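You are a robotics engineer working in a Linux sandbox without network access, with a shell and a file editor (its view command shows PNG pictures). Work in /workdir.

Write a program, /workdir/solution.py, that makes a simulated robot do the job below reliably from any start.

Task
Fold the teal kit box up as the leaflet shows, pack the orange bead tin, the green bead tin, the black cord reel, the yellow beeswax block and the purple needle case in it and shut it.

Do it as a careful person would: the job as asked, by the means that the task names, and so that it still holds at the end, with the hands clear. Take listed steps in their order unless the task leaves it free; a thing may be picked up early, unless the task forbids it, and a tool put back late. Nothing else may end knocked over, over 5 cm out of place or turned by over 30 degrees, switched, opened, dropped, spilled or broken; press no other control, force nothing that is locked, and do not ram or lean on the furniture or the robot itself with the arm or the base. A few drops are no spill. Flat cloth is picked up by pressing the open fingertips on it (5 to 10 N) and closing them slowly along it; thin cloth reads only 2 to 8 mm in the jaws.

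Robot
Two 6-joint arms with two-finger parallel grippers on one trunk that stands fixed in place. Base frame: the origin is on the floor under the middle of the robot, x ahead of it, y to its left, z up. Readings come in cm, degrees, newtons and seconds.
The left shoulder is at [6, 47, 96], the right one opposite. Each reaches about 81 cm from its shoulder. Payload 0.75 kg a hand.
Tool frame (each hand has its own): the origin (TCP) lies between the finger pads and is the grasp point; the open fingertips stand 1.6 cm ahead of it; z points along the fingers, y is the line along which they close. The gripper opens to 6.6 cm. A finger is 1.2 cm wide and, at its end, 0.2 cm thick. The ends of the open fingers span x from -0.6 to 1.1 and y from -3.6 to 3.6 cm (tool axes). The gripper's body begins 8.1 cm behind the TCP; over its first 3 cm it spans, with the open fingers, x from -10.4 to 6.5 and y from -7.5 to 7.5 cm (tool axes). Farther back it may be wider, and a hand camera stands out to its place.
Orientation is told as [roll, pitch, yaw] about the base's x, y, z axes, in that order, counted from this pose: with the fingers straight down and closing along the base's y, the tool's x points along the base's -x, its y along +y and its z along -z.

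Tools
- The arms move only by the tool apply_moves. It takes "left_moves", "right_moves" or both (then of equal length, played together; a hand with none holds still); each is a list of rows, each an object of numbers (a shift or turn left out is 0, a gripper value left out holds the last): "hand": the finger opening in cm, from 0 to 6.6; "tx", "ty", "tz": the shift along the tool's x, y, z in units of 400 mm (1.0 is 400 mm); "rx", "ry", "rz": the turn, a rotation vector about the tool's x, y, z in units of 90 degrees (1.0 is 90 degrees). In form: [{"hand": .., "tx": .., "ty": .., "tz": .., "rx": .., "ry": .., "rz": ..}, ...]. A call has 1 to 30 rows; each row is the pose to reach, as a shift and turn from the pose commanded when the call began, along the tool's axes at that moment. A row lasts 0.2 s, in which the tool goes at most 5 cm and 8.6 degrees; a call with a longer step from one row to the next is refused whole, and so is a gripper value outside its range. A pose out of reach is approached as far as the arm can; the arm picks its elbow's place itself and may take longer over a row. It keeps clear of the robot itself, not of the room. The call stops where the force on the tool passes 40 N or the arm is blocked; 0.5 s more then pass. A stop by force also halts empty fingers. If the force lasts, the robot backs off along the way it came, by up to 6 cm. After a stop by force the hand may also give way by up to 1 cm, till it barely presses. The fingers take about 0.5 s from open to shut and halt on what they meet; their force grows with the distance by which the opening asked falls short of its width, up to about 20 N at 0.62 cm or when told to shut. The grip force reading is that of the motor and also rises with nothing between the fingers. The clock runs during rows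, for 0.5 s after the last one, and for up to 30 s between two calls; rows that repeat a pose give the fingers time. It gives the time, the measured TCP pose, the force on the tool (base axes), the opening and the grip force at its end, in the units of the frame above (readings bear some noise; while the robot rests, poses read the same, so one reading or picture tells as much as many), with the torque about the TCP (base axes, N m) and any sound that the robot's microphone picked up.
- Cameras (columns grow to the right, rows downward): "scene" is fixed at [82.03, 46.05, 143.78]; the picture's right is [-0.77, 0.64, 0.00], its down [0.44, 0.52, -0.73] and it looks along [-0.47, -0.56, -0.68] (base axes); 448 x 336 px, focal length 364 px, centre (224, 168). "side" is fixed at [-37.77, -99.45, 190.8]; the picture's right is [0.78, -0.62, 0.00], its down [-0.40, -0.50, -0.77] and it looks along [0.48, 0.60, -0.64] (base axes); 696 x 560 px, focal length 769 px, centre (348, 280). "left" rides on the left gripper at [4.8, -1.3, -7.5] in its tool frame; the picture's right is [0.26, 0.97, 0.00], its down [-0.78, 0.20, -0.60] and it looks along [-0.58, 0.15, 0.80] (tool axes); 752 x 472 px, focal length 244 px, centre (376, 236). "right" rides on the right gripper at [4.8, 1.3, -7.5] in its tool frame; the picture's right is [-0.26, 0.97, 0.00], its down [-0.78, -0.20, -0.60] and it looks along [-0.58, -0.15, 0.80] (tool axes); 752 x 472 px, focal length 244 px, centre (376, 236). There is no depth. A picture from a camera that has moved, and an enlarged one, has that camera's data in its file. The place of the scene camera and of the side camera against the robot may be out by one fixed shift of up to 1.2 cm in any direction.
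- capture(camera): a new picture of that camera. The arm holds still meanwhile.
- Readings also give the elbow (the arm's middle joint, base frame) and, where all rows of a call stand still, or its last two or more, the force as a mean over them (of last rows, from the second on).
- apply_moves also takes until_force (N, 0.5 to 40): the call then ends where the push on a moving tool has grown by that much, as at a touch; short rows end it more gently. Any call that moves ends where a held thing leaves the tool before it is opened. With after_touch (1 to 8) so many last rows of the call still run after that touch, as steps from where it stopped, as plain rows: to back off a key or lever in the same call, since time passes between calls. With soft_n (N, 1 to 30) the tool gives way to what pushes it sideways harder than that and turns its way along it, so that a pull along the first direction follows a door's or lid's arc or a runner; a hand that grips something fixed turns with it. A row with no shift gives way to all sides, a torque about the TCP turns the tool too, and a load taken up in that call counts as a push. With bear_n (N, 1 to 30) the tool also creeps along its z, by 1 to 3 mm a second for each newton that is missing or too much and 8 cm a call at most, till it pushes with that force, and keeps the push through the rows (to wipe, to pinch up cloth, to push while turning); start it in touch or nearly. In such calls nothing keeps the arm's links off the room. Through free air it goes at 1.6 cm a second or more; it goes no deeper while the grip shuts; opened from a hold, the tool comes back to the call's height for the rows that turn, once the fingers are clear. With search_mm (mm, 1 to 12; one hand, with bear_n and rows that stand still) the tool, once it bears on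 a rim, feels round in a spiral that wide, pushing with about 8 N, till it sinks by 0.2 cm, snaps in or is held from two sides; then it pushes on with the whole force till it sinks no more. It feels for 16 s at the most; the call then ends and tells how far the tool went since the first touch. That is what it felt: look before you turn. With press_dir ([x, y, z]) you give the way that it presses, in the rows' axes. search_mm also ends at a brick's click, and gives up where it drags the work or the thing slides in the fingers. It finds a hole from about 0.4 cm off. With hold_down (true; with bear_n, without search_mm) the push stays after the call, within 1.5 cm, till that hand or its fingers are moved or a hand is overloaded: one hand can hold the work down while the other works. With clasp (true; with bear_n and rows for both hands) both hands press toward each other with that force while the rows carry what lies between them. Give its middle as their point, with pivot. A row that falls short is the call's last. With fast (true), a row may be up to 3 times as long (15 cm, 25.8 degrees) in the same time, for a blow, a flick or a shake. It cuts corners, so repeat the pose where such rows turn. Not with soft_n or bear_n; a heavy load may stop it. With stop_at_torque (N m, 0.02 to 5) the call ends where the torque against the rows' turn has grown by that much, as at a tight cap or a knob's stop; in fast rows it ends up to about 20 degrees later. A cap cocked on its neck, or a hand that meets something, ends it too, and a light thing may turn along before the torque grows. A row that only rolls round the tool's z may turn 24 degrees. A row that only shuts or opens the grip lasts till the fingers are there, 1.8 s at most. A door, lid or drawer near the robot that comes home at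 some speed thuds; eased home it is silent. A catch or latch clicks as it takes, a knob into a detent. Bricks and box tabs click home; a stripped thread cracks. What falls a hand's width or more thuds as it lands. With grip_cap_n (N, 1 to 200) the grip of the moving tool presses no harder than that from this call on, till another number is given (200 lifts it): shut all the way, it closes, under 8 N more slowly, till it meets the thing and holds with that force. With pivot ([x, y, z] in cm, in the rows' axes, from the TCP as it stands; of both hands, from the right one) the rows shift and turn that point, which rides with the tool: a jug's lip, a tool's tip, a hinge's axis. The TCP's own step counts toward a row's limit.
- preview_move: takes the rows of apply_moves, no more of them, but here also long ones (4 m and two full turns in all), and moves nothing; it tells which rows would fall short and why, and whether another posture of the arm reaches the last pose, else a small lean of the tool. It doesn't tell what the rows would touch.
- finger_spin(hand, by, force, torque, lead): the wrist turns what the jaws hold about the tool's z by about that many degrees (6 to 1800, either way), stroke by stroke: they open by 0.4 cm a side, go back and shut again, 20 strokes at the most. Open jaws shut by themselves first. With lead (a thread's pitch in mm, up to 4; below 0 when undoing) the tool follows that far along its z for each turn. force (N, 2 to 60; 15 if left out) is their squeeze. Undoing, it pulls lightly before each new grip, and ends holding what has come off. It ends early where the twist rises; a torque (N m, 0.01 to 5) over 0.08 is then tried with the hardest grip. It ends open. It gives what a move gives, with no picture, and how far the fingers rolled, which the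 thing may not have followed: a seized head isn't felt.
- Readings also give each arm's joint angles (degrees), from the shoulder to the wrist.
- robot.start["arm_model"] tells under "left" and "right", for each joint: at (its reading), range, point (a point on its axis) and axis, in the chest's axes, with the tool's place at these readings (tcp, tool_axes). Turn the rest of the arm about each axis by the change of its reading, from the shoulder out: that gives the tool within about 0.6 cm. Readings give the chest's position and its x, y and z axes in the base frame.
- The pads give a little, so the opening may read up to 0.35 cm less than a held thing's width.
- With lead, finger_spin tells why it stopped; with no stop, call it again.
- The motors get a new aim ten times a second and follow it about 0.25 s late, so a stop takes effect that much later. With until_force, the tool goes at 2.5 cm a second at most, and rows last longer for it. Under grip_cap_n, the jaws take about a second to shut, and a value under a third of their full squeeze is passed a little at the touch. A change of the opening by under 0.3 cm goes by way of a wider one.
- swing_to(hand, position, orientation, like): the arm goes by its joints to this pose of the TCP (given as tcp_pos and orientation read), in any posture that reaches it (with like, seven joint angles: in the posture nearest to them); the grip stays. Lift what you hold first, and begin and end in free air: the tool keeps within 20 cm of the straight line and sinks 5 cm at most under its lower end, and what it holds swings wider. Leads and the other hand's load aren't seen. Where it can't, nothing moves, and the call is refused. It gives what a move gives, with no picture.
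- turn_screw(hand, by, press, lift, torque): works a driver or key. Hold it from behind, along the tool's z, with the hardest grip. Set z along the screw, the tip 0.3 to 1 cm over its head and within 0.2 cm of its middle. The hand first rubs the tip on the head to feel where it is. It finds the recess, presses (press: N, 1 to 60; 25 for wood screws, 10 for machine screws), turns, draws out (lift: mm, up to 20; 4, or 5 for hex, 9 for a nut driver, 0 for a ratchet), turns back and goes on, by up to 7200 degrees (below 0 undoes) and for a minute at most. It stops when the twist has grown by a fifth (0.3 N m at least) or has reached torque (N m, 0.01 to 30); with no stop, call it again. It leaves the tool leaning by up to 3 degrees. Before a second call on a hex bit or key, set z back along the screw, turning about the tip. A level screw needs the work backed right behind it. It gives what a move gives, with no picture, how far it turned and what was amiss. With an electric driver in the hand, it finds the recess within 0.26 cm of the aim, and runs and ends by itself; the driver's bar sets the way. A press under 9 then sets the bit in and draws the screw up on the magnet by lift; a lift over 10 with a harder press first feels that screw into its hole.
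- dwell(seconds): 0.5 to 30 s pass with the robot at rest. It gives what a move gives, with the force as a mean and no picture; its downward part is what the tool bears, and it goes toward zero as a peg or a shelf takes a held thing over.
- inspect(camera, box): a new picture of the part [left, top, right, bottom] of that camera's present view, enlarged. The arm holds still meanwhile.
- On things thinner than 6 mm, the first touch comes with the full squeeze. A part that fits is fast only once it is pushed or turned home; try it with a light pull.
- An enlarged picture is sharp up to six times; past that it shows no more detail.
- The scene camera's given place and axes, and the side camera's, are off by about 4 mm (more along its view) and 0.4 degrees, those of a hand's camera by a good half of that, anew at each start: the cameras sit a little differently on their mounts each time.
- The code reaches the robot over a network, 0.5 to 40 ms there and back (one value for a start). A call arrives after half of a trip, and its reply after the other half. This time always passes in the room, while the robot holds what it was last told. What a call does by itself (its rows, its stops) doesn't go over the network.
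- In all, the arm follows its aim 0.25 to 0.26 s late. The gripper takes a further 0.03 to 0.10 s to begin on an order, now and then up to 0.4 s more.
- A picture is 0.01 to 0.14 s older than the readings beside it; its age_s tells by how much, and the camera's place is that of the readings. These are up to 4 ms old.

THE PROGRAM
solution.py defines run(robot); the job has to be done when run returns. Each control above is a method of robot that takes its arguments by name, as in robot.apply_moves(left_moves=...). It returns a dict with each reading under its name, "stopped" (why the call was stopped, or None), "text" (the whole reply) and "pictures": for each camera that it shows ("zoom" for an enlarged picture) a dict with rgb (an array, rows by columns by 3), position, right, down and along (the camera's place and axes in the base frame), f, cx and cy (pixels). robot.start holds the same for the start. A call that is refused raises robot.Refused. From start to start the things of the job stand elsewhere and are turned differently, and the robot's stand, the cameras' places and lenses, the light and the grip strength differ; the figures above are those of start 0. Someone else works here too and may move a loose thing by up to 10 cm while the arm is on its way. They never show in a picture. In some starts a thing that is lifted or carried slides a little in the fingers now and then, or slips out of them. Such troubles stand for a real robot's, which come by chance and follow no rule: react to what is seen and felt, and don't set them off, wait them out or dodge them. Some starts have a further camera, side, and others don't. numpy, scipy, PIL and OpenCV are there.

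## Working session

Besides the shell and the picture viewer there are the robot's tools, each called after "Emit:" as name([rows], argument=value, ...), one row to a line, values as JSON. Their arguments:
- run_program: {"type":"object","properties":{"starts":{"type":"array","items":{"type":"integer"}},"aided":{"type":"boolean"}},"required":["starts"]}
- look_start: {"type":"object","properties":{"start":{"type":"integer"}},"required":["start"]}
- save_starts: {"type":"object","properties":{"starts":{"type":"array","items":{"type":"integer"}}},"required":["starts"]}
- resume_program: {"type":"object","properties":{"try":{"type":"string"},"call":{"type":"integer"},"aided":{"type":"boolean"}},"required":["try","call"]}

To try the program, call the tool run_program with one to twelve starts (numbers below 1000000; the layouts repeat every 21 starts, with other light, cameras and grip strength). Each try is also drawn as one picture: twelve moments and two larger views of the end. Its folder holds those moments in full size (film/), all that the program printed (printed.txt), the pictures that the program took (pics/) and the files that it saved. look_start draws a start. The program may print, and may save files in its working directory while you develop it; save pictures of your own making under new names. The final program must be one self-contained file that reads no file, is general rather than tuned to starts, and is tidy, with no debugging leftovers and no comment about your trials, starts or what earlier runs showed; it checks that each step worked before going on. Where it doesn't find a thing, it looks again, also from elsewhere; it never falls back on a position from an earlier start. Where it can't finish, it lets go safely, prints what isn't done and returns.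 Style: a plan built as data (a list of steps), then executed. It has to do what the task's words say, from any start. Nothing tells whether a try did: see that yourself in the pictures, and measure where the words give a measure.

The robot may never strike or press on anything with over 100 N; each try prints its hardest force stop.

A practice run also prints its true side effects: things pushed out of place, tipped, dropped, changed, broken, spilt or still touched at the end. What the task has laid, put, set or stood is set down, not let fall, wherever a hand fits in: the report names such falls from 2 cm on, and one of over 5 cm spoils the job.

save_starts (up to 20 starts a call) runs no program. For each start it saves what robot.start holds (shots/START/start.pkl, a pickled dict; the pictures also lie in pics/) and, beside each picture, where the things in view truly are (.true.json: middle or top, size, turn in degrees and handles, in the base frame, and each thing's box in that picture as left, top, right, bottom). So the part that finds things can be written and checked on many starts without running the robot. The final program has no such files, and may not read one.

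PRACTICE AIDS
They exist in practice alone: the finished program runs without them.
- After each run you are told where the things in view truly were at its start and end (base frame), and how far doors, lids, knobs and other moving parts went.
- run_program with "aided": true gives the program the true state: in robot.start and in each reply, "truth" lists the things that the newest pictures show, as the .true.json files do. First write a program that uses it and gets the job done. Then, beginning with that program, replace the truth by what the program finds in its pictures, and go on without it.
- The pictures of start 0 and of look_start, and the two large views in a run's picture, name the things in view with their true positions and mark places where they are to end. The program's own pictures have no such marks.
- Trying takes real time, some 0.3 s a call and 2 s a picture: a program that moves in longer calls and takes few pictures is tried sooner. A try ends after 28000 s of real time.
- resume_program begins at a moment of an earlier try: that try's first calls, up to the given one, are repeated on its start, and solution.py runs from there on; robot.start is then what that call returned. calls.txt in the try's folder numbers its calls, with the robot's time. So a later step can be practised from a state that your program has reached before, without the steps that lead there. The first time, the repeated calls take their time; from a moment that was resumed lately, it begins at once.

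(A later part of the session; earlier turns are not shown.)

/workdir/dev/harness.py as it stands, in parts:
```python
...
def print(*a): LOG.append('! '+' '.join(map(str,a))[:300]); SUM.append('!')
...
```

View /workdir/runs/106_start75/film.png

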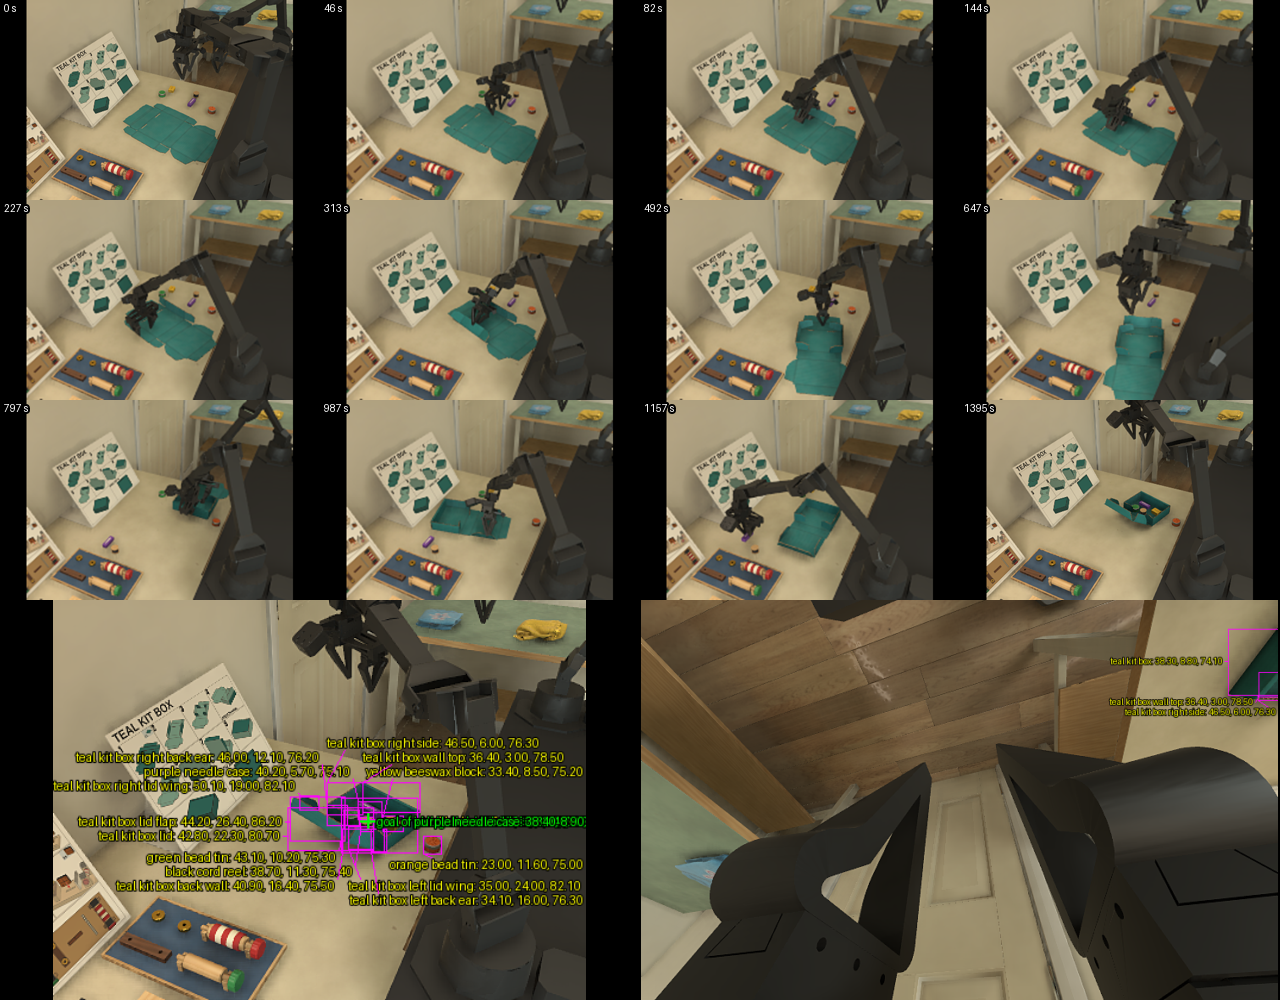

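```bash
cd /workdir; cat > /tmp/l.py <<'EOF'
import re,glob
for f in sorted(glob.glob('/workdir/runs/10[0-5]_start*/log.txt')):
    s=open(f).read()
    secs=re.split(r'^# ',s,flags=re.M); k=0
    for sec in secs:
        if not sec.startswith('lid') or 'gentle' not in sec: continue
        k+=1; row=[]
        y0=None
        for m in re.finditer(r'(gentle|lead \d+) \S+ w([\d.]+) g(\d+) F(-?\d+)/(-?\d+) \| BW\S+ LID(-?\d+) FL(-?\d+) @([\d.]+),([\d.]+)',sec):
            if y0 is None: y0=float(m[9])
            row.append('w%s g%s F%2s L%2s f%3s %+.1f'%(m[2],m[3],m[4],m[6],m[7],float(m[9])-y0))
        tr=re.findall(r'= tru .*LID(\d+)',sec); tr=tr[-1] if tr else '-'
        out='forced' if 'forced' in sec else 'OK' if tr!='-' and int(tr)>88 else 'FAIL'
        print(f.split('/')[3].replace('_start','/'),k,out.ljust(6),' | '.join(row))
EOF
python3 /tmp/l.py
```

```text
100/27 1 FAIL   w2.42 g1 F 6 L 8 f117 +0.0 | w2.44 g2 F 4 L33 f129 +0.0 | w2.46 g2 F 3 L54 f129 +0.0 | w2.48 g3 F 4 L69 f129 +0.0 | w2.26 g3 F 4 L76 f133 -0.3
100/27 2 FAIL   w2.42 g1 F 4 L68 f 96 +0.0 | w2.08 g2 F 4 L74 f 99 +0.0 | w1.66 g1 F 2 L86 f 91 -0.2
100/27 3 FAIL   w2.44 g2 F 5 L70 f120 +0.0 | w2.44 g3 F 5 L77 f116 +0.0 | w2.42 g2 F 3 L85 f114 +0.0 | w2.42 g2 F 3 L92 f109 +0.2 | w2.42 g1 F 3 L98 f108 +0.2
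100/27 4 FAIL   w1.48 g1 F 5 L89 f 88 +0.0 | w0.00 g26 F 2 L95 f 68 +0.1
100/33 1 FAIL   w2.40 g1 F 5 L 9 f126 +0.0 | w2.42 g2 F 4 L33 f131 +0.0 | w2.45 g3 F 3 L56 f131 +0.0 | w2.45 g2 F 2 L70 f131 +0.0 | w2.25 g3 F 3 L78 f139 -0.6
100/33 2 FAIL   w2.42 g2 F 3 L66 f112 +0.0 | w1.48 g7 F 3 L70 f132 +0.0
100/33 3 FAIL   w2.45 g2 F 4 L60 f111 +0.0 | w2.25 g2 F 3 L70 f104 +0.0 | w2.23 g2 F 2 L76 f100 +0.0 | w1.82 g2 F 3 L89 f 94 +0.3 | w1.38 g4 F10 L95 f 90 +0.6
100/33 4 FAIL   w2.42 g1 F 5 L74 f110 +0.0 | w2.45 g2 F 4 L79 f103 +0.0 | w2.42 g2 F 2 L87 f103 +0.0 | w2.40 g1 F 2 L95 f 95 -0.1 | w1.95 g3 F 5 L100 f 93 -0.1
100/33 5 FAIL   w2.40 g1 F 4 L78 f108 +0.0 | w1.52 g3 F 4 L89 f108 +0.0
100/33 6 FAIL   w2.00 g4 F 5 L79 f113 +0.0 | w1.95 g2 F 2 L87 f100 +0.0 | w1.95 g1 F 2 L98 f 95 +0.0 | w1.57 g2 F 3 L104 f 88 +0.0
100/35 1 FAIL   w2.45 g2 F 6 L 8 f126 +0.0 | w2.48 g2 F 2 L33 f129 +0.0 | w2.48 g2 F 2 L52 f128 +0.0 | w2.52 g3 F 3 L66 f126 +0.1 | w2.10 g2 F 3 L75 f139 -0.7
100/35 2 FAIL   w2.42 g2 F 4 L72 f 99 +0.0 | w1.82 g2 F 3 L75 f100 +0.0 | w0.00 g2 F-2 L85 f 68 +0.2
100/35 3 FAIL   w2.42 g1 F 3 L76 f106 +0.0 | w1.71 g4 F 3 L78 f103 +0.1
100/35 4 FAIL   w1.65 g1 F 3 L66 f 77 +0.0 | w0.00 g19 F 1 L74 f 67 +0.0
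100/35 5 FAIL   w2.45 g1 F 5 L74 f 98 +0.0 | w1.85 g2 F 3 L77 f 96 +0.0 | w0.00 g0 F 3 L84 f 70 +0.2
100/35 6 FAIL   w2.06 g2 F 3 L76 f107 +0.0 | w1.50 g3 F 3 L80 f 99 +0.0
100/36 1 FAIL   w1.54 g8 F 3 L 5 f150 +0.0 | w1.73 g3 F 5 L35 f146 +0.0
100/36 2 FAIL   w2.16 g3 F 4 L25 f130 +0.0 | w2.13 g2 F 5 L34 f131 +0.0 | w2.16 g3 F 4 L55 f131 +0.0 | w2.16 g3 F 3 L69 f130 +0.1
100/36 3 OK     w2.16 g3 F 4 L46 f137 +0.0 | w2.16 g3 F 1 L54 f134 +0.0 | w2.16 g3 F 2 L57 f132 +0.0 | w2.16 g3 F 4 L70 f131 -0.1 | w2.16 g3 F 3 L80 f131 -0.1
100/37 1 FAIL   w2.44 g2 F 6 L 8 f121 +0.0 | w2.44 g2 F 4 L34 f130 +0.0 | w2.44 g3 F 4 L55 f130 +0.0 | w2.48 g3 F 3 L70 f129 +0.1
100/37 2 FAIL   w2.41 g2 F 6 L52 f116 +0.0 | w2.41 g2 F 2 L65 f109 +0.0 | w3.74 g7 F22 L64 f 96 +0.0
100/37 3 FAIL   w2.44 g2 F 5 L59 f110 +0.0 | w2.44 g2 F 0 L66 f108 +0.0 | w4.37 g6 F18 L64 f 82 -0.4
100/37 4 FAIL   w2.41 g2 F 5 L54 f112 +0.0 | w2.41 g1 F 2 L64 f107 +0.0 | w1.37 g5 F 5 L65 f142 +0.0
100/37 5 FAIL   w2.44 g2 F 4 L53 f117 +0.0 | w2.44 g2 F 1 L64 f111 +0.0 | w1.63 g4 F 3 L64 f136 +0.0
100/37 6 OK     w2.44 g2 F 4 L50 f123 +0.0 | w2.44 g2 F 2 L60 f116 +0.0 | w2.07 g3 F 2 L65 f123 +0.0 | w2.04 g3 F 3 L75 f122 +0.1 | w2.04 g3 F 3 L83 f121 +0.3
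100/42 1 OK     w2.51 g2 F 4 L 8 f126 +0.0 | w2.53 g3 F 2 L35 f128 +0.0 | w2.53 g3 F 1 L52 f127 +0.0 | w2.53 g3 F 2 L66 f126 +0.0 | w2.21 g3 F 2 L78 f127 -0.3
100/43 1 FAIL   w2.43 g2 F 6 L 8 f121 +0.0 | w2.46 g3 F 3 L32 f131 +0.0 | w2.46 g2 F 2 L50 f131 +0.0 | w2.46 g3 F 3 L66 f130 +0.2 | w2.27 g3 F 3 L75 f135 -0.2
100/43 2 FAIL   w2.46 g2 F 4 L69 f106 +0.0 | w1.97 g3 F 6 L76 f106 +0.0 | w1.54 g1 F 2 L90 f 88 +0.0
100/43 3 FAIL   w2.46 g2 F 5 L75 f 99 +0.0 | w2.08 g2 F 3 L81 f101 +0.0 | w1.70 g1 F 0 L91 f 92 +0.0
100/43 4 FAIL   w2.43 g2 F 4 L81 f107 +0.0 | w2.00 g4 F 2 L83 f110 +0.0 | w1.59 g2 F 2 L92 f 91 +0.0
100/43 5 FAIL   w1.92 g1 F 4 L79 f100 +0.0 | w1.32 g2 F 3 L88 f 95 +0.0
100/43 6 FAIL   w2.43 g1 F 5 L78 f 99 +0.0 | w1.81 g2 F 4 L84 f104 +0.0 | w1.78 g1 F 2 L93 f 92 +0.0
100/44 1 FAIL   w2.26 g3 F 4 L26 f123 +0.0 | w2.26 g3 F 4 L38 f117 +0.0 | w2.26 g3 F 4 L59 f115 +0.0 | w2.21 g1 F 2 L75 f 99 +0.5
100/44 2 FAIL   w2.42 g1 F 6 L71 f105 +0.0 | w2.44 g2 F 4 L72 f100 +0.0 | w2.42 g1 F 2 L80 f 92 +0.0 | w0.00 g7 F-3 L93 f 67 +0.4
100/44 3 FAIL   w2.21 g0 F 2 L90 f 91 +0.0 | w1.07 g1 F 3 L97 f 75 +0.0
100/44 4 FAIL   w2.05 g1 F 5 L94 f 97 +0.0 | w1.66 g2 F 2 L104 f 90 +0.0
100/44 5 FAIL   w2.42 g1 F 5 L94 f 95 +0.0 | w1.98 g1 F 2 L103 f 95 +0.0 | w1.64 g2 F 2 L114 f 88 +0.0
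100/44 6 FAIL   w2.42 g1 F 5 L98 f 98 +0.0 | w2.00 g1 F 3 L106 f 91 +0.0 | w0.00 g1 F 4 L125 f 65 +0.1
100/45 1 FAIL   w2.42 g2 F 3 L 8 f108 +0.0 | w2.44 g2 F 4 L38 f109 +0.0 | w2.43 g2 F 4 L59 f109 +0.0 | w2.42 g2 F 2 L74 f 96 +0.7 | w2.22 g2 F22 L80 f 70 +1.1
100/45 2 FAIL   w2.40 g1 F 4 L73 f 94 +0.0 | w1.81 g2 F 5 L76 f 93 +0.0 | w0.00 g14 F-2 L95 f 66 -0.1
100/45 3 FAIL   w2.42 g1 F 4 L80 f 92 +0.0 | w1.45 g2 F 2 L89 f 86 +0.0
100/45 4 FAIL   w2.13 g2 F 3 L83 f 92 +0.0 | w1.63 g2 F 0 L92 f 88 +0.0
100/45 5 FAIL   w2.13 g2 F 4 L86 f 91 +0.0 | w0.00 g26 F-0 L96 f 65 +0.4
100/45 6 FAIL   w2.08 g2 F 3 L87 f 94 +0.0 | w0.00 g0 F-2 L102 f 65 -0.1
101/35 1 OK     w2.48 g2 F 6 L 9 f130 +0.0 | w2.55 g3 F-0 L35 f128 +0.0 | w2.62 g3 F 1 L51 f120 +0.0 | w2.59 g3 F 3 L68 f117 +0.0 | w2.55 g2 F 4 L77 f116 +0.1
101/38 1 OK     w1.95 g3 F 3 L 7 f137 +0.0 | w1.98 g4 F 2 L36 f141 +0.0 | w1.95 g3 F 2 L54 f137 +0.0 | w1.98 g4 F 3 L67 f135 +0.2 | w1.98 g4 F 3 L77 f134 +0.2
101/43 1 OK     w2.46 g3 F-0 L 7 f128 +0.0 | w2.46 g3 F 2 L35 f127 +0.0 | w2.46 g3 F 1 L53 f126 +0.0 | w2.46 g3 F 2 L67 f124 +0.2 | w2.46 g2 F 2 L76 f122 +0.3
101/46 1 FAIL   w2.15 g3 F 2 L 8 f132 +0.0 | w2.20 g4 F 0 L36 f134 +0.0 | w2.23 g2 F 0 L56 f107 -0.1
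101/46 2 OK     w2.00 g3 F 4 L46 f135 +0.0 | w2.00 g4 F 2 L48 f130 +0.0 | w1.97 g3 F 1 L56 f122 +0.0 | w1.97 g3 F 2 L71 f119 +0.1 | w1.97 g3 F 3 L81 f117 +0.2
101/47 1 OK     w2.43 g2 F 5 L 9 f125 +0.0 | w2.47 g3 F 2 L34 f133 +0.0 | w2.45 g3 F 2 L52 f129 +0.0 | w2.45 g3 F 3 L67 f128 +0.0 | w2.45 g3 F 4 L76 f127 +0.1
101/49 1 OK     w2.12 g3 F 7 L 8 f132 +0.0 | w2.14 g4 F 2 L36 f139 +0.0 | w2.14 g4 F 1 L54 f138 +0.0 | w2.12 g3 F 3 L67 f135 -0.2 | w2.12 g3 F 2 L79 f134 +0.1
101/50 1 FAIL   w2.48 g2 F 2 L 9 f128 +0.0 | w2.48 g3 F 4 L33 f132 +0.0 | w2.48 g2 F 2 L51 f131 +0.0 | w2.51 g3 F 2 L66 f131 -0.1 | w1.74 g13 F 5 L77 f157 -0.1
101/50 2 FAIL   w2.20 g2 F 1 L59 f132 +0.0 | w2.20 g2 F 2 L65 f116 +0.0 | w4.84 g3 F16 L64 f 82 +0.0
101/50 3 FAIL   w2.29 g2 F 4 L62 f125 +0.0 | w1.95 g2 F-2 L65 f119 +0.0 | w4.34 g5 F24 L64 f 82 +0.1
101/50 4 FAIL   w2.51 g2 F-0 L65 f130 +0.0 | w2.48 g2 F 1 L66 f115 +0.0 | w5.67 g4 F15 L64 f 82 +0.0
101/50 5 FAIL   w2.45 g2 F 0 L65 f130 +0.0 | w2.45 g2 F 2 L66 f112 +0.0 | w5.05 g4 F19 L64 f 82 +0.0
101/51 1 OK     w2.45 g2 F 2 L 8 f127 +0.0 | w2.51 g4 F 2 L35 f127 +0.0 | w2.50 g3 F 1 L53 f127 +0.0 | w2.50 g3 F 3 L67 f126 -0.2 | w2.50 g4 F 4 L76 f125 -0.2
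101/52 1 OK     w2.51 g2 F 5 L 9 f128 +0.0 | w2.54 g2 F 1 L34 f131 +0.0 | w2.59 g3 F 2 L52 f128 +0.0 | w2.59 g4 F 2 L66 f126 -0.2 | w2.59 g3 F 3 L76 f126 -0.2
104/48 1 forced w2.08 g3 F-2 L 6 f137 +0.0 | w2.01 g2 F 5 L29 f145 +0.0 | w2.05 g2 F 4 L50 f150 +0.1 | w2.08 g3 F 4 L68 f150 +0.1 | w2.14 g3 F 3 L78 f149 +0.1
104/48 2 FAIL   w2.45 g2 F 3 L58 f118 +0.0 | w2.45 g2 F 3 L65 f110 +0.0 | w3.32 g2 F 4 L63 f 95 +0.0
104/48 3 FAIL   w2.11 g2 F 3 L65 f108 +0.0 | w2.08 g1 F 3 L72 f 97 +0.0 | w1.92 g0 F 1 L75 f 80 +0.2 | w1.92 g0 F 2 L84 f 80 +0.2 | w2.01 g2 F 7 L92 f 81 +0.3
104/48 4 OK     w2.01 g3 F 4 L56 f130 +0.0 | w2.11 g3 F 1 L65 f122 +0.0 | w2.14 g2 F 3 L64 f118 +0.0 | w2.20 g2 F 2 L75 f110 +0.7 | w2.17 g2 F 2 L82 f103 +0.8
104/53 1 forced w2.46 g2 F 5 L 8 f129 +0.0 | w2.49 g3 F 2 L35 f132 +0.0 | w2.48 g3 F 1 L54 f130 +0.0 | w2.48 g3 F 3 L67 f128 +0.0 | w2.49 g3 F 3 L77 f127 -0.1
104/54 1 forced w2.44 g2 F 5 L 8 f129 +0.0 | w2.44 g2 F 4 L33 f136 +0.0 | w2.48 g2 F 4 L53 f135 +0.0 | w2.48 g2 F 2 L68 f135 -0.1 | w2.48 g3 F 3 L78 f134 +0.0
104/54 2 OK     w2.52 g2 F 5 L49 f126 +0.0 | w2.52 g2 F 1 L57 f122 +0.0 | w2.50 g2 F 3 L64 f118 +0.0 | w2.48 g2 F 2 L74 f117 +0.1 | w2.48 g2 F 4 L82 f116 +0.3
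104/55 1 forced w2.04 g2 F 1 L 7 f130 +0.0 | w2.07 g2 F 5 L34 f126 +0.0 | w2.07 g3 F 3 L61 f128 +0.0 | w2.07 g3 F 3 L74 f125 +0.3 | w2.07 g2 F 3 L81 f124 +0.5
104/55 2 FAIL   w2.07 g3 F 4 L36 f114 +0.0 | w2.01 g1 F 2 L61 f105 +0.0 | w3.94 g4 F24 L65 f 84 -0.1
104/55 3 FAIL   w2.24 g2 F 4 L56 f119 +0.0 | w2.28 g3 F 3 L66 f118 +0.0 | w5.07 g7 F24 L64 f 81 -0.4
104/55 4 FAIL   w2.52 g1 F 4 L57 f110 +0.0 | w2.21 g2 F 3 L65 f109 +0.0 | w2.01 g1 F 3 L65 f105 +0.0 | w1.90 g1 F 3 L75 f 97 +1.1 | w1.87 g0 F 4 L83 f 96 +1.2
104/55 5 FAIL   w2.28 g2 F 3 L61 f118 +0.0 | w2.28 g2 F 2 L65 f110 +0.0 | w4.05 g3 F15 L64 f 91 -0.5
104/56 1 forced w2.46 g2 F 5 L 8 f127 +0.0 | w2.51 g3 F-0 L36 f130 +0.0 | w2.48 g3 F 2 L54 f122 +0.0 | w2.48 g4 F 2 L67 f117 +0.0 | w2.46 g2 F 3 L78 f115 +0.0
104/56 2 FAIL   w1.96 g3 F 5 L60 f112 +0.0 | w1.96 g2 F 0 L71 f100 +0.0 | w1.91 g0 F 1 L79 f 94 +0.0 | w1.91 g1 F 2 L90 f 90 +0.0 | w1.93 g1 F 6 L98 f 78 +0.2
104/56 3 FAIL   w2.46 g0 F 4 L67 f 98 +0.0 | w2.09 g2 F 2 L75 f 98 +0.0 | w1.98 g0 F 1 L82 f 77 -0.2 | w1.98 g1 F 3 L93 f 78 -0.2 | w1.98 g0 F 4 L101 f 80 -0.2
104/56 4 FAIL   w2.07 g1 F 3 L73 f 95 +0.0 | w1.91 g1 F 3 L78 f 82 -0.2 | w1.89 g0 F 2 L81 f 82 -0.2 | w1.89 g1 F 2 L91 f 82 -0.2 | w1.89 g0 F 4 L100 f 82 +0.0
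104/56 5 FAIL   w2.02 g1 F 2 L71 f 93 +0.0 | w1.89 g1 F 4 L72 f 91 -0.1 | w1.84 g0 F 2 L82 f 85 -0.1 | w1.84 g0 F 4 L93 f 83 -0.2 | w1.86 g0 F 4 L100 f 83 +0.0
104/56 6 FAIL   w1.91 g1 F 3 L72 f 94 +0.0 | w1.89 g0 F 2 L78 f 88 +0.0 | w1.86 g0 F 2 L82 f 84 +0.0 | w1.89 g1 F 2 L92 f 83 +0.0 | w1.91 g1 F 4 L100 f 83 +0.0
104/57 1 forced w2.45 g2 F 6 L 8 f130 +0.0 | w2.26 g3 F 0 L35 f140 +0.0 | w1.94 g4 F 2 L54 f144 +0.0 | w2.33 g3 F 3 L68 f127 +0.2 | w2.33 g2 F 3 L78 f127 +0.3
104/57 2 OK     w2.47 g2 F 3 L53 f118 +0.0 | w2.47 g1 F 2 L65 f107 +0.0 | w2.62 g2 F 8 L64 f107 +0.0 | w2.54 g1 F 0 L76 f104 +0.9 | w2.52 g1 F 3 L82 f102 +1.0
104/58 1 forced w2.46 g2 F 4 L 8 f127 +0.0 | w2.51 g4 F 3 L35 f133 +0.0 | w2.48 g2 F 2 L52 f131 +0.1 | w2.49 g3 F 2 L66 f130 +0.1 | w2.51 g4 F 4 L77 f128 +0.2
104/58 2 FAIL   w2.42 g2 F 4 L57 f116 +0.0 | w2.44 g2 F 2 L65 f116 +0.0 | w4.44 g5 F20 L64 f 90 -0.4
104/58 3 FAIL   w2.44 g1 F 5 L61 f117 +0.0 | w2.56 g2 F 2 L69 f112 +0.0 | w1.86 g1 F-2 L85 f 80 +0.1 | w1.87 g0 F 2 L93 f 79 +0.1 | w1.93 g2 F 8 L102 f 82 +0.2
104/58 4 FAIL   w2.41 g1 F 3 L73 f108 +0.0 | w2.42 g1 F 1 L81 f104 +0.0 | w2.05 g1 F 2 L85 f 96 +0.0 | w1.88 g0 F 2 L96 f 78 +0.0 | w1.89 g1 F 5 L104 f 79 +0.1
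104/58 5 FAIL   w2.15 g2 F 3 L34 f154 +0.0 | w2.16 g3 F 2 L71 f160 -0.1 | w2.67 g3 F 2 L85 f156 -0.1 | w2.68 g3 F 5 L102 f155 -0.1 | w2.86 g4 F 6 L112 f152 -0.1
104/58 6 FAIL   w2.04 g2 F 4 L81 f114 +0.0 | w2.04 g2 F 1 L94 f104 +0.0 | w1.84 g0 F-1 L99 f 86 +0.1 | w1.84 g1 F 4 L105 f 84 +0.2 | w1.87 g1 F 4 L110 f 84 +0.2
104/59 1 forced w2.51 g2 F 5 L 8 f125 +0.0 | w2.57 g4 F 2 L36 f132 +0.0 | w2.56 g3 F 2 L53 f126 -0.1 | w2.53 g2 F 4 L66 f121 -0.2 | w2.54 g3 F 4 L78 f120 +0.0
104/59 2 FAIL   w1.97 g2 F 3 L57 f113 +0.0 | w1.91 g2 F 5 L65 f106 +0.1 | w3.87 g7 F22 L63 f 88 +0.1
104/59 3 FAIL   w2.21 g2 F 4 L71 f102 +0.0 | w1.93 g0 F-2 L76 f 87 +0.2 | w1.93 g1 F 3 L79 f 80 +0.4 | w1.93 g0 F 3 L90 f 80 +0.5 | w1.95 g1 F 5 L95 f 80 +0.5
104/59 4 FAIL   w2.43 g1 F 4 L80 f108 +0.0 | w2.11 g3 F 1 L86 f116 +0.0 | w2.05 g0 F 2 L91 f101 +0.0 | w1.95 g1 F 3 L100 f 80 +0.1 | w1.97 g1 F 4 L106 f 80 +0.1
104/59 5 FAIL   w2.05 g1 F 3 L80 f100 +0.0 | w2.05 g1 F 2 L88 f104 +0.0 | w1.86 g0 F 2 L95 f 80 -0.1 | w1.86 g0 F 3 L101 f 80 -0.2 | w1.88 g0 F 5 L106 f 80 -0.2
104/60 1 forced w2.44 g2 F 7 L 8 f129 +0.0 | w2.48 g3 F-1 L37 f124 +0.0 | w2.44 g2 F 4 L54 f115 +0.0 | w2.44 g1 F 1 L70 f111 +0.2 | w2.44 g2 F 3 L80 f107 +0.4
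105/63 1 forced w2.42 g2 F 6 L 8 f127 +0.0 | w2.50 g4 F 2 L32 f134 +0.0 | w2.47 g3 F 1 L51 f134 +0.0 | w2.47 g3 F 3 L66 f133 -0.1 | w2.47 g3 F 4 L76 f132 +0.0
105/63 2 OK     w2.30 g2 F 2 L45 f140 +0.0 | w2.30 g3 F-0 L43 f133 +0.0 | w2.30 g2 F 4 L56 f129 +0.0 | w2.30 g3 F 4 L72 f127 +0.1 | w2.30 g3 F 3 L82 f126 +0.3
105/64 1 forced w2.17 g3 F 1 L 6 f134 +0.0 | w2.10 g1 F 4 L40 f115 +0.0 | w2.10 g1 F 2 L58 f114 +0.0 | w2.12 g2 F 3 L73 f109 +0.2 | w2.11 g1 F 3 L82 f103 +0.3
105/64 2 FAIL   w2.44 g2 F 5 L66 f113 +0.0 | w2.42 g2 F 3 L64 f 93 +0.0 | w2.46 g3 F11 L65 f 95 +0.0 | w2.01 g0 F-3 L78 f 88 +1.0 | w2.12 g4 F25 L79 f 74 +1.0
105/64 3 FAIL   w2.44 g2 F 3 L73 f128 +0.0 | w2.20 g3 F-1 L65 f133 +0.1 | w3.97 g6 F25 L64 f 94 +0.1
105/65 1 forced w2.43 g1 F 6 L 8 f126 +0.0 | w2.50 g4 F 1 L32 f132 +0.0 | w2.50 g4 F 2 L52 f131 +0.0 | w2.47 g2 F 2 L66 f130 -0.2 | w2.48 g3 F 2 L78 f130 -0.2
105/65 2 FAIL   w2.48 g3 F 4 L58 f113 +0.0 | w2.04 g1 F 3 L64 f 87 +0.3 | w2.24 g4 F 8 L66 f103 -0.2 | w2.12 g3 F 8 L78 f 76 +1.2 | w1.98 g0 F10 L84 f 54 +1.6
105/65 3 FAIL   w2.41 g1 F 3 L54 f-28 +0.0 | w2.03 g0 F-2 L57 f-23 +0.3 | w2.08 g2 F 9 L67 f-18 +0.4 | w2.03 g1 F-4 L78 f-20 +0.9 | w2.04 g1 F 3 L83 f-12 +0.8
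105/66 1 forced w2.38 g2 F 3 L 8 f129 +0.0 | w2.42 g4 F 1 L35 f128 +0.0 | w2.22 g4 F 2 L54 f129 +0.0 | w2.30 g3 F 1 L68 f124 +0.1 | w2.30 g3 F 4 L78 f123 +0.3
105/66 2 OK     w2.42 g2 F 5 L48 f135 +0.0 | w2.42 g2 F 1 L52 f125 +0.0 | w2.42 g2 F 2 L62 f120 +0.0 | w2.42 g2 F 4 L74 f118 +0.2 | w2.42 g1 F 2 L84 f117 +0.6
105/67 1 FAIL   w2.49 g2 F 6 L 8 f121 +0.0 | w2.51 g3 F-2 L37 f114 +0.2 | w2.05 g1 F 2 L62 f 87 +0.5 | w2.03 g0 F 2 L73 f 86 +1.0 | w3.59 g4 F19 L79 f 75 +1.1
105/67 2 FAIL   w2.45 g2 F 7 L62 f118 +0.0 | w2.39 g1 F 2 L64 f 93 +0.0 | w2.07 g3 F 3 L65 f 97 +0.0 | w2.01 g0 F 2 L76 f 84 +0.4 | w3.57 g6 F23 L79 f 80 +0.7
105/67 3 forced w2.45 g1 F 4 L68 f116 +0.0 | w2.09 g0 F-1 L70 f 82 +0.2 | w2.07 g0 F 2 L74 f 78 +0.2 | w2.07 g0 F 2 L85 f 78 +0.3 | w2.11 g1 F 4 L93 f 79 +0.3
105/69 1 forced w2.46 g1 F 2 L 8 f127 +0.0 | w2.51 g3 F 2 L33 f126 +0.0 | w2.51 g3 F 4 L53 f125 +0.0 | w2.48 g3 F 3 L66 f124 +0.1 | w2.51 g3 F 4 L76 f123 +0.1
105/69 2 OK     w2.40 g2 F 2 L45 f136 +0.0 | w2.40 g2 F 1 L49 f128 +0.0 | w2.40 g2 F 2 L61 f122 +0.0 | w2.40 g2 F 2 L75 f116 +0.3 | w2.40 g2 F 3 L83 f112 +0.9
105/70 1 forced w2.43 g3 F 1 L 8 f125 +0.0 | w2.45 g3 F 4 L34 f127 +0.0 | w2.44 g3 F 4 L54 f127 +0.0 | w2.20 g5 F 2 L69 f128 +0.4 | w2.35 g0 F 1 L83 f 93 +1.1
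105/70 2 OK     w2.74 g2 F 5 L56 f126 +0.0 | w2.72 g1 F 1 L61 f108 +0.0 | w2.22 g2 F 5 L65 f118 +0.0 | w2.34 g1 F 3 L77 f104 +1.3 | w2.31 g1 F 4 L85 f 97 +1.5
105/71 1 forced w2.17 g2 F 2 L 6 f134 +0.0 | w2.15 g2 F 5 L30 f139 +0.0 | w2.20 g2 F 3 L54 f142 +0.0 | w2.20 g2 F 4 L71 f142 +0.1 | w2.20 g3 F 4 L81 f142 +0.2
105/71 2 FAIL   w2.49 g2 F 4 L64 f122 +0.0 | w2.44 g1 F 1 L65 f109 +0.0 | w2.15 g3 F 2 L65 f111 +0.1 | w2.15 g2 F 3 L75 f110 +0.5 | w2.12 g2 F 3 L84 f108 +0.6
```

```bash
cd /workdir; cd runs/106_start20/pics; python3 /workdir/dev/mont.py 2 640 777_zoom.png 789_zoom.png 839_zoom.png 841_zoom.png 873_zoom.png 875_zoom.png; ls /workdir/pics/m.png pics/m.png 2>/dev/null; cat /workdir/dev/mont.py
```

```text
/workdir/pics/m.png
import sys,glob
from PIL import Image,ImageDraw
def mont(files,out,cols=4,w=448):
    ims=[Image.open(f).convert('RGB') for f in files]
    h=int(w*0.75); W=Image.new('RGB',(w*cols,h*((len(ims)+cols-1)//cols)))
    for i,(im,f) in enumerate(zip(ims,files)):
        s=min(w/im.width,h/im.height); im=im.resize((int(im.width*s),int(im.height*s)),Image.LANCZOS)
        ImageDraw.Draw(im).text((3,3),f.split('/')[-1][:-4],fill=(255,255,0))
        W.paste(im,((i%cols)*w,(i//cols)*h))
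    W.save(out)
if __name__=='__main__':
    mont(sys.argv[3:],'/workdir/pics/m.png',int(sys.argv[1]),int(sys.argv[2]))
```

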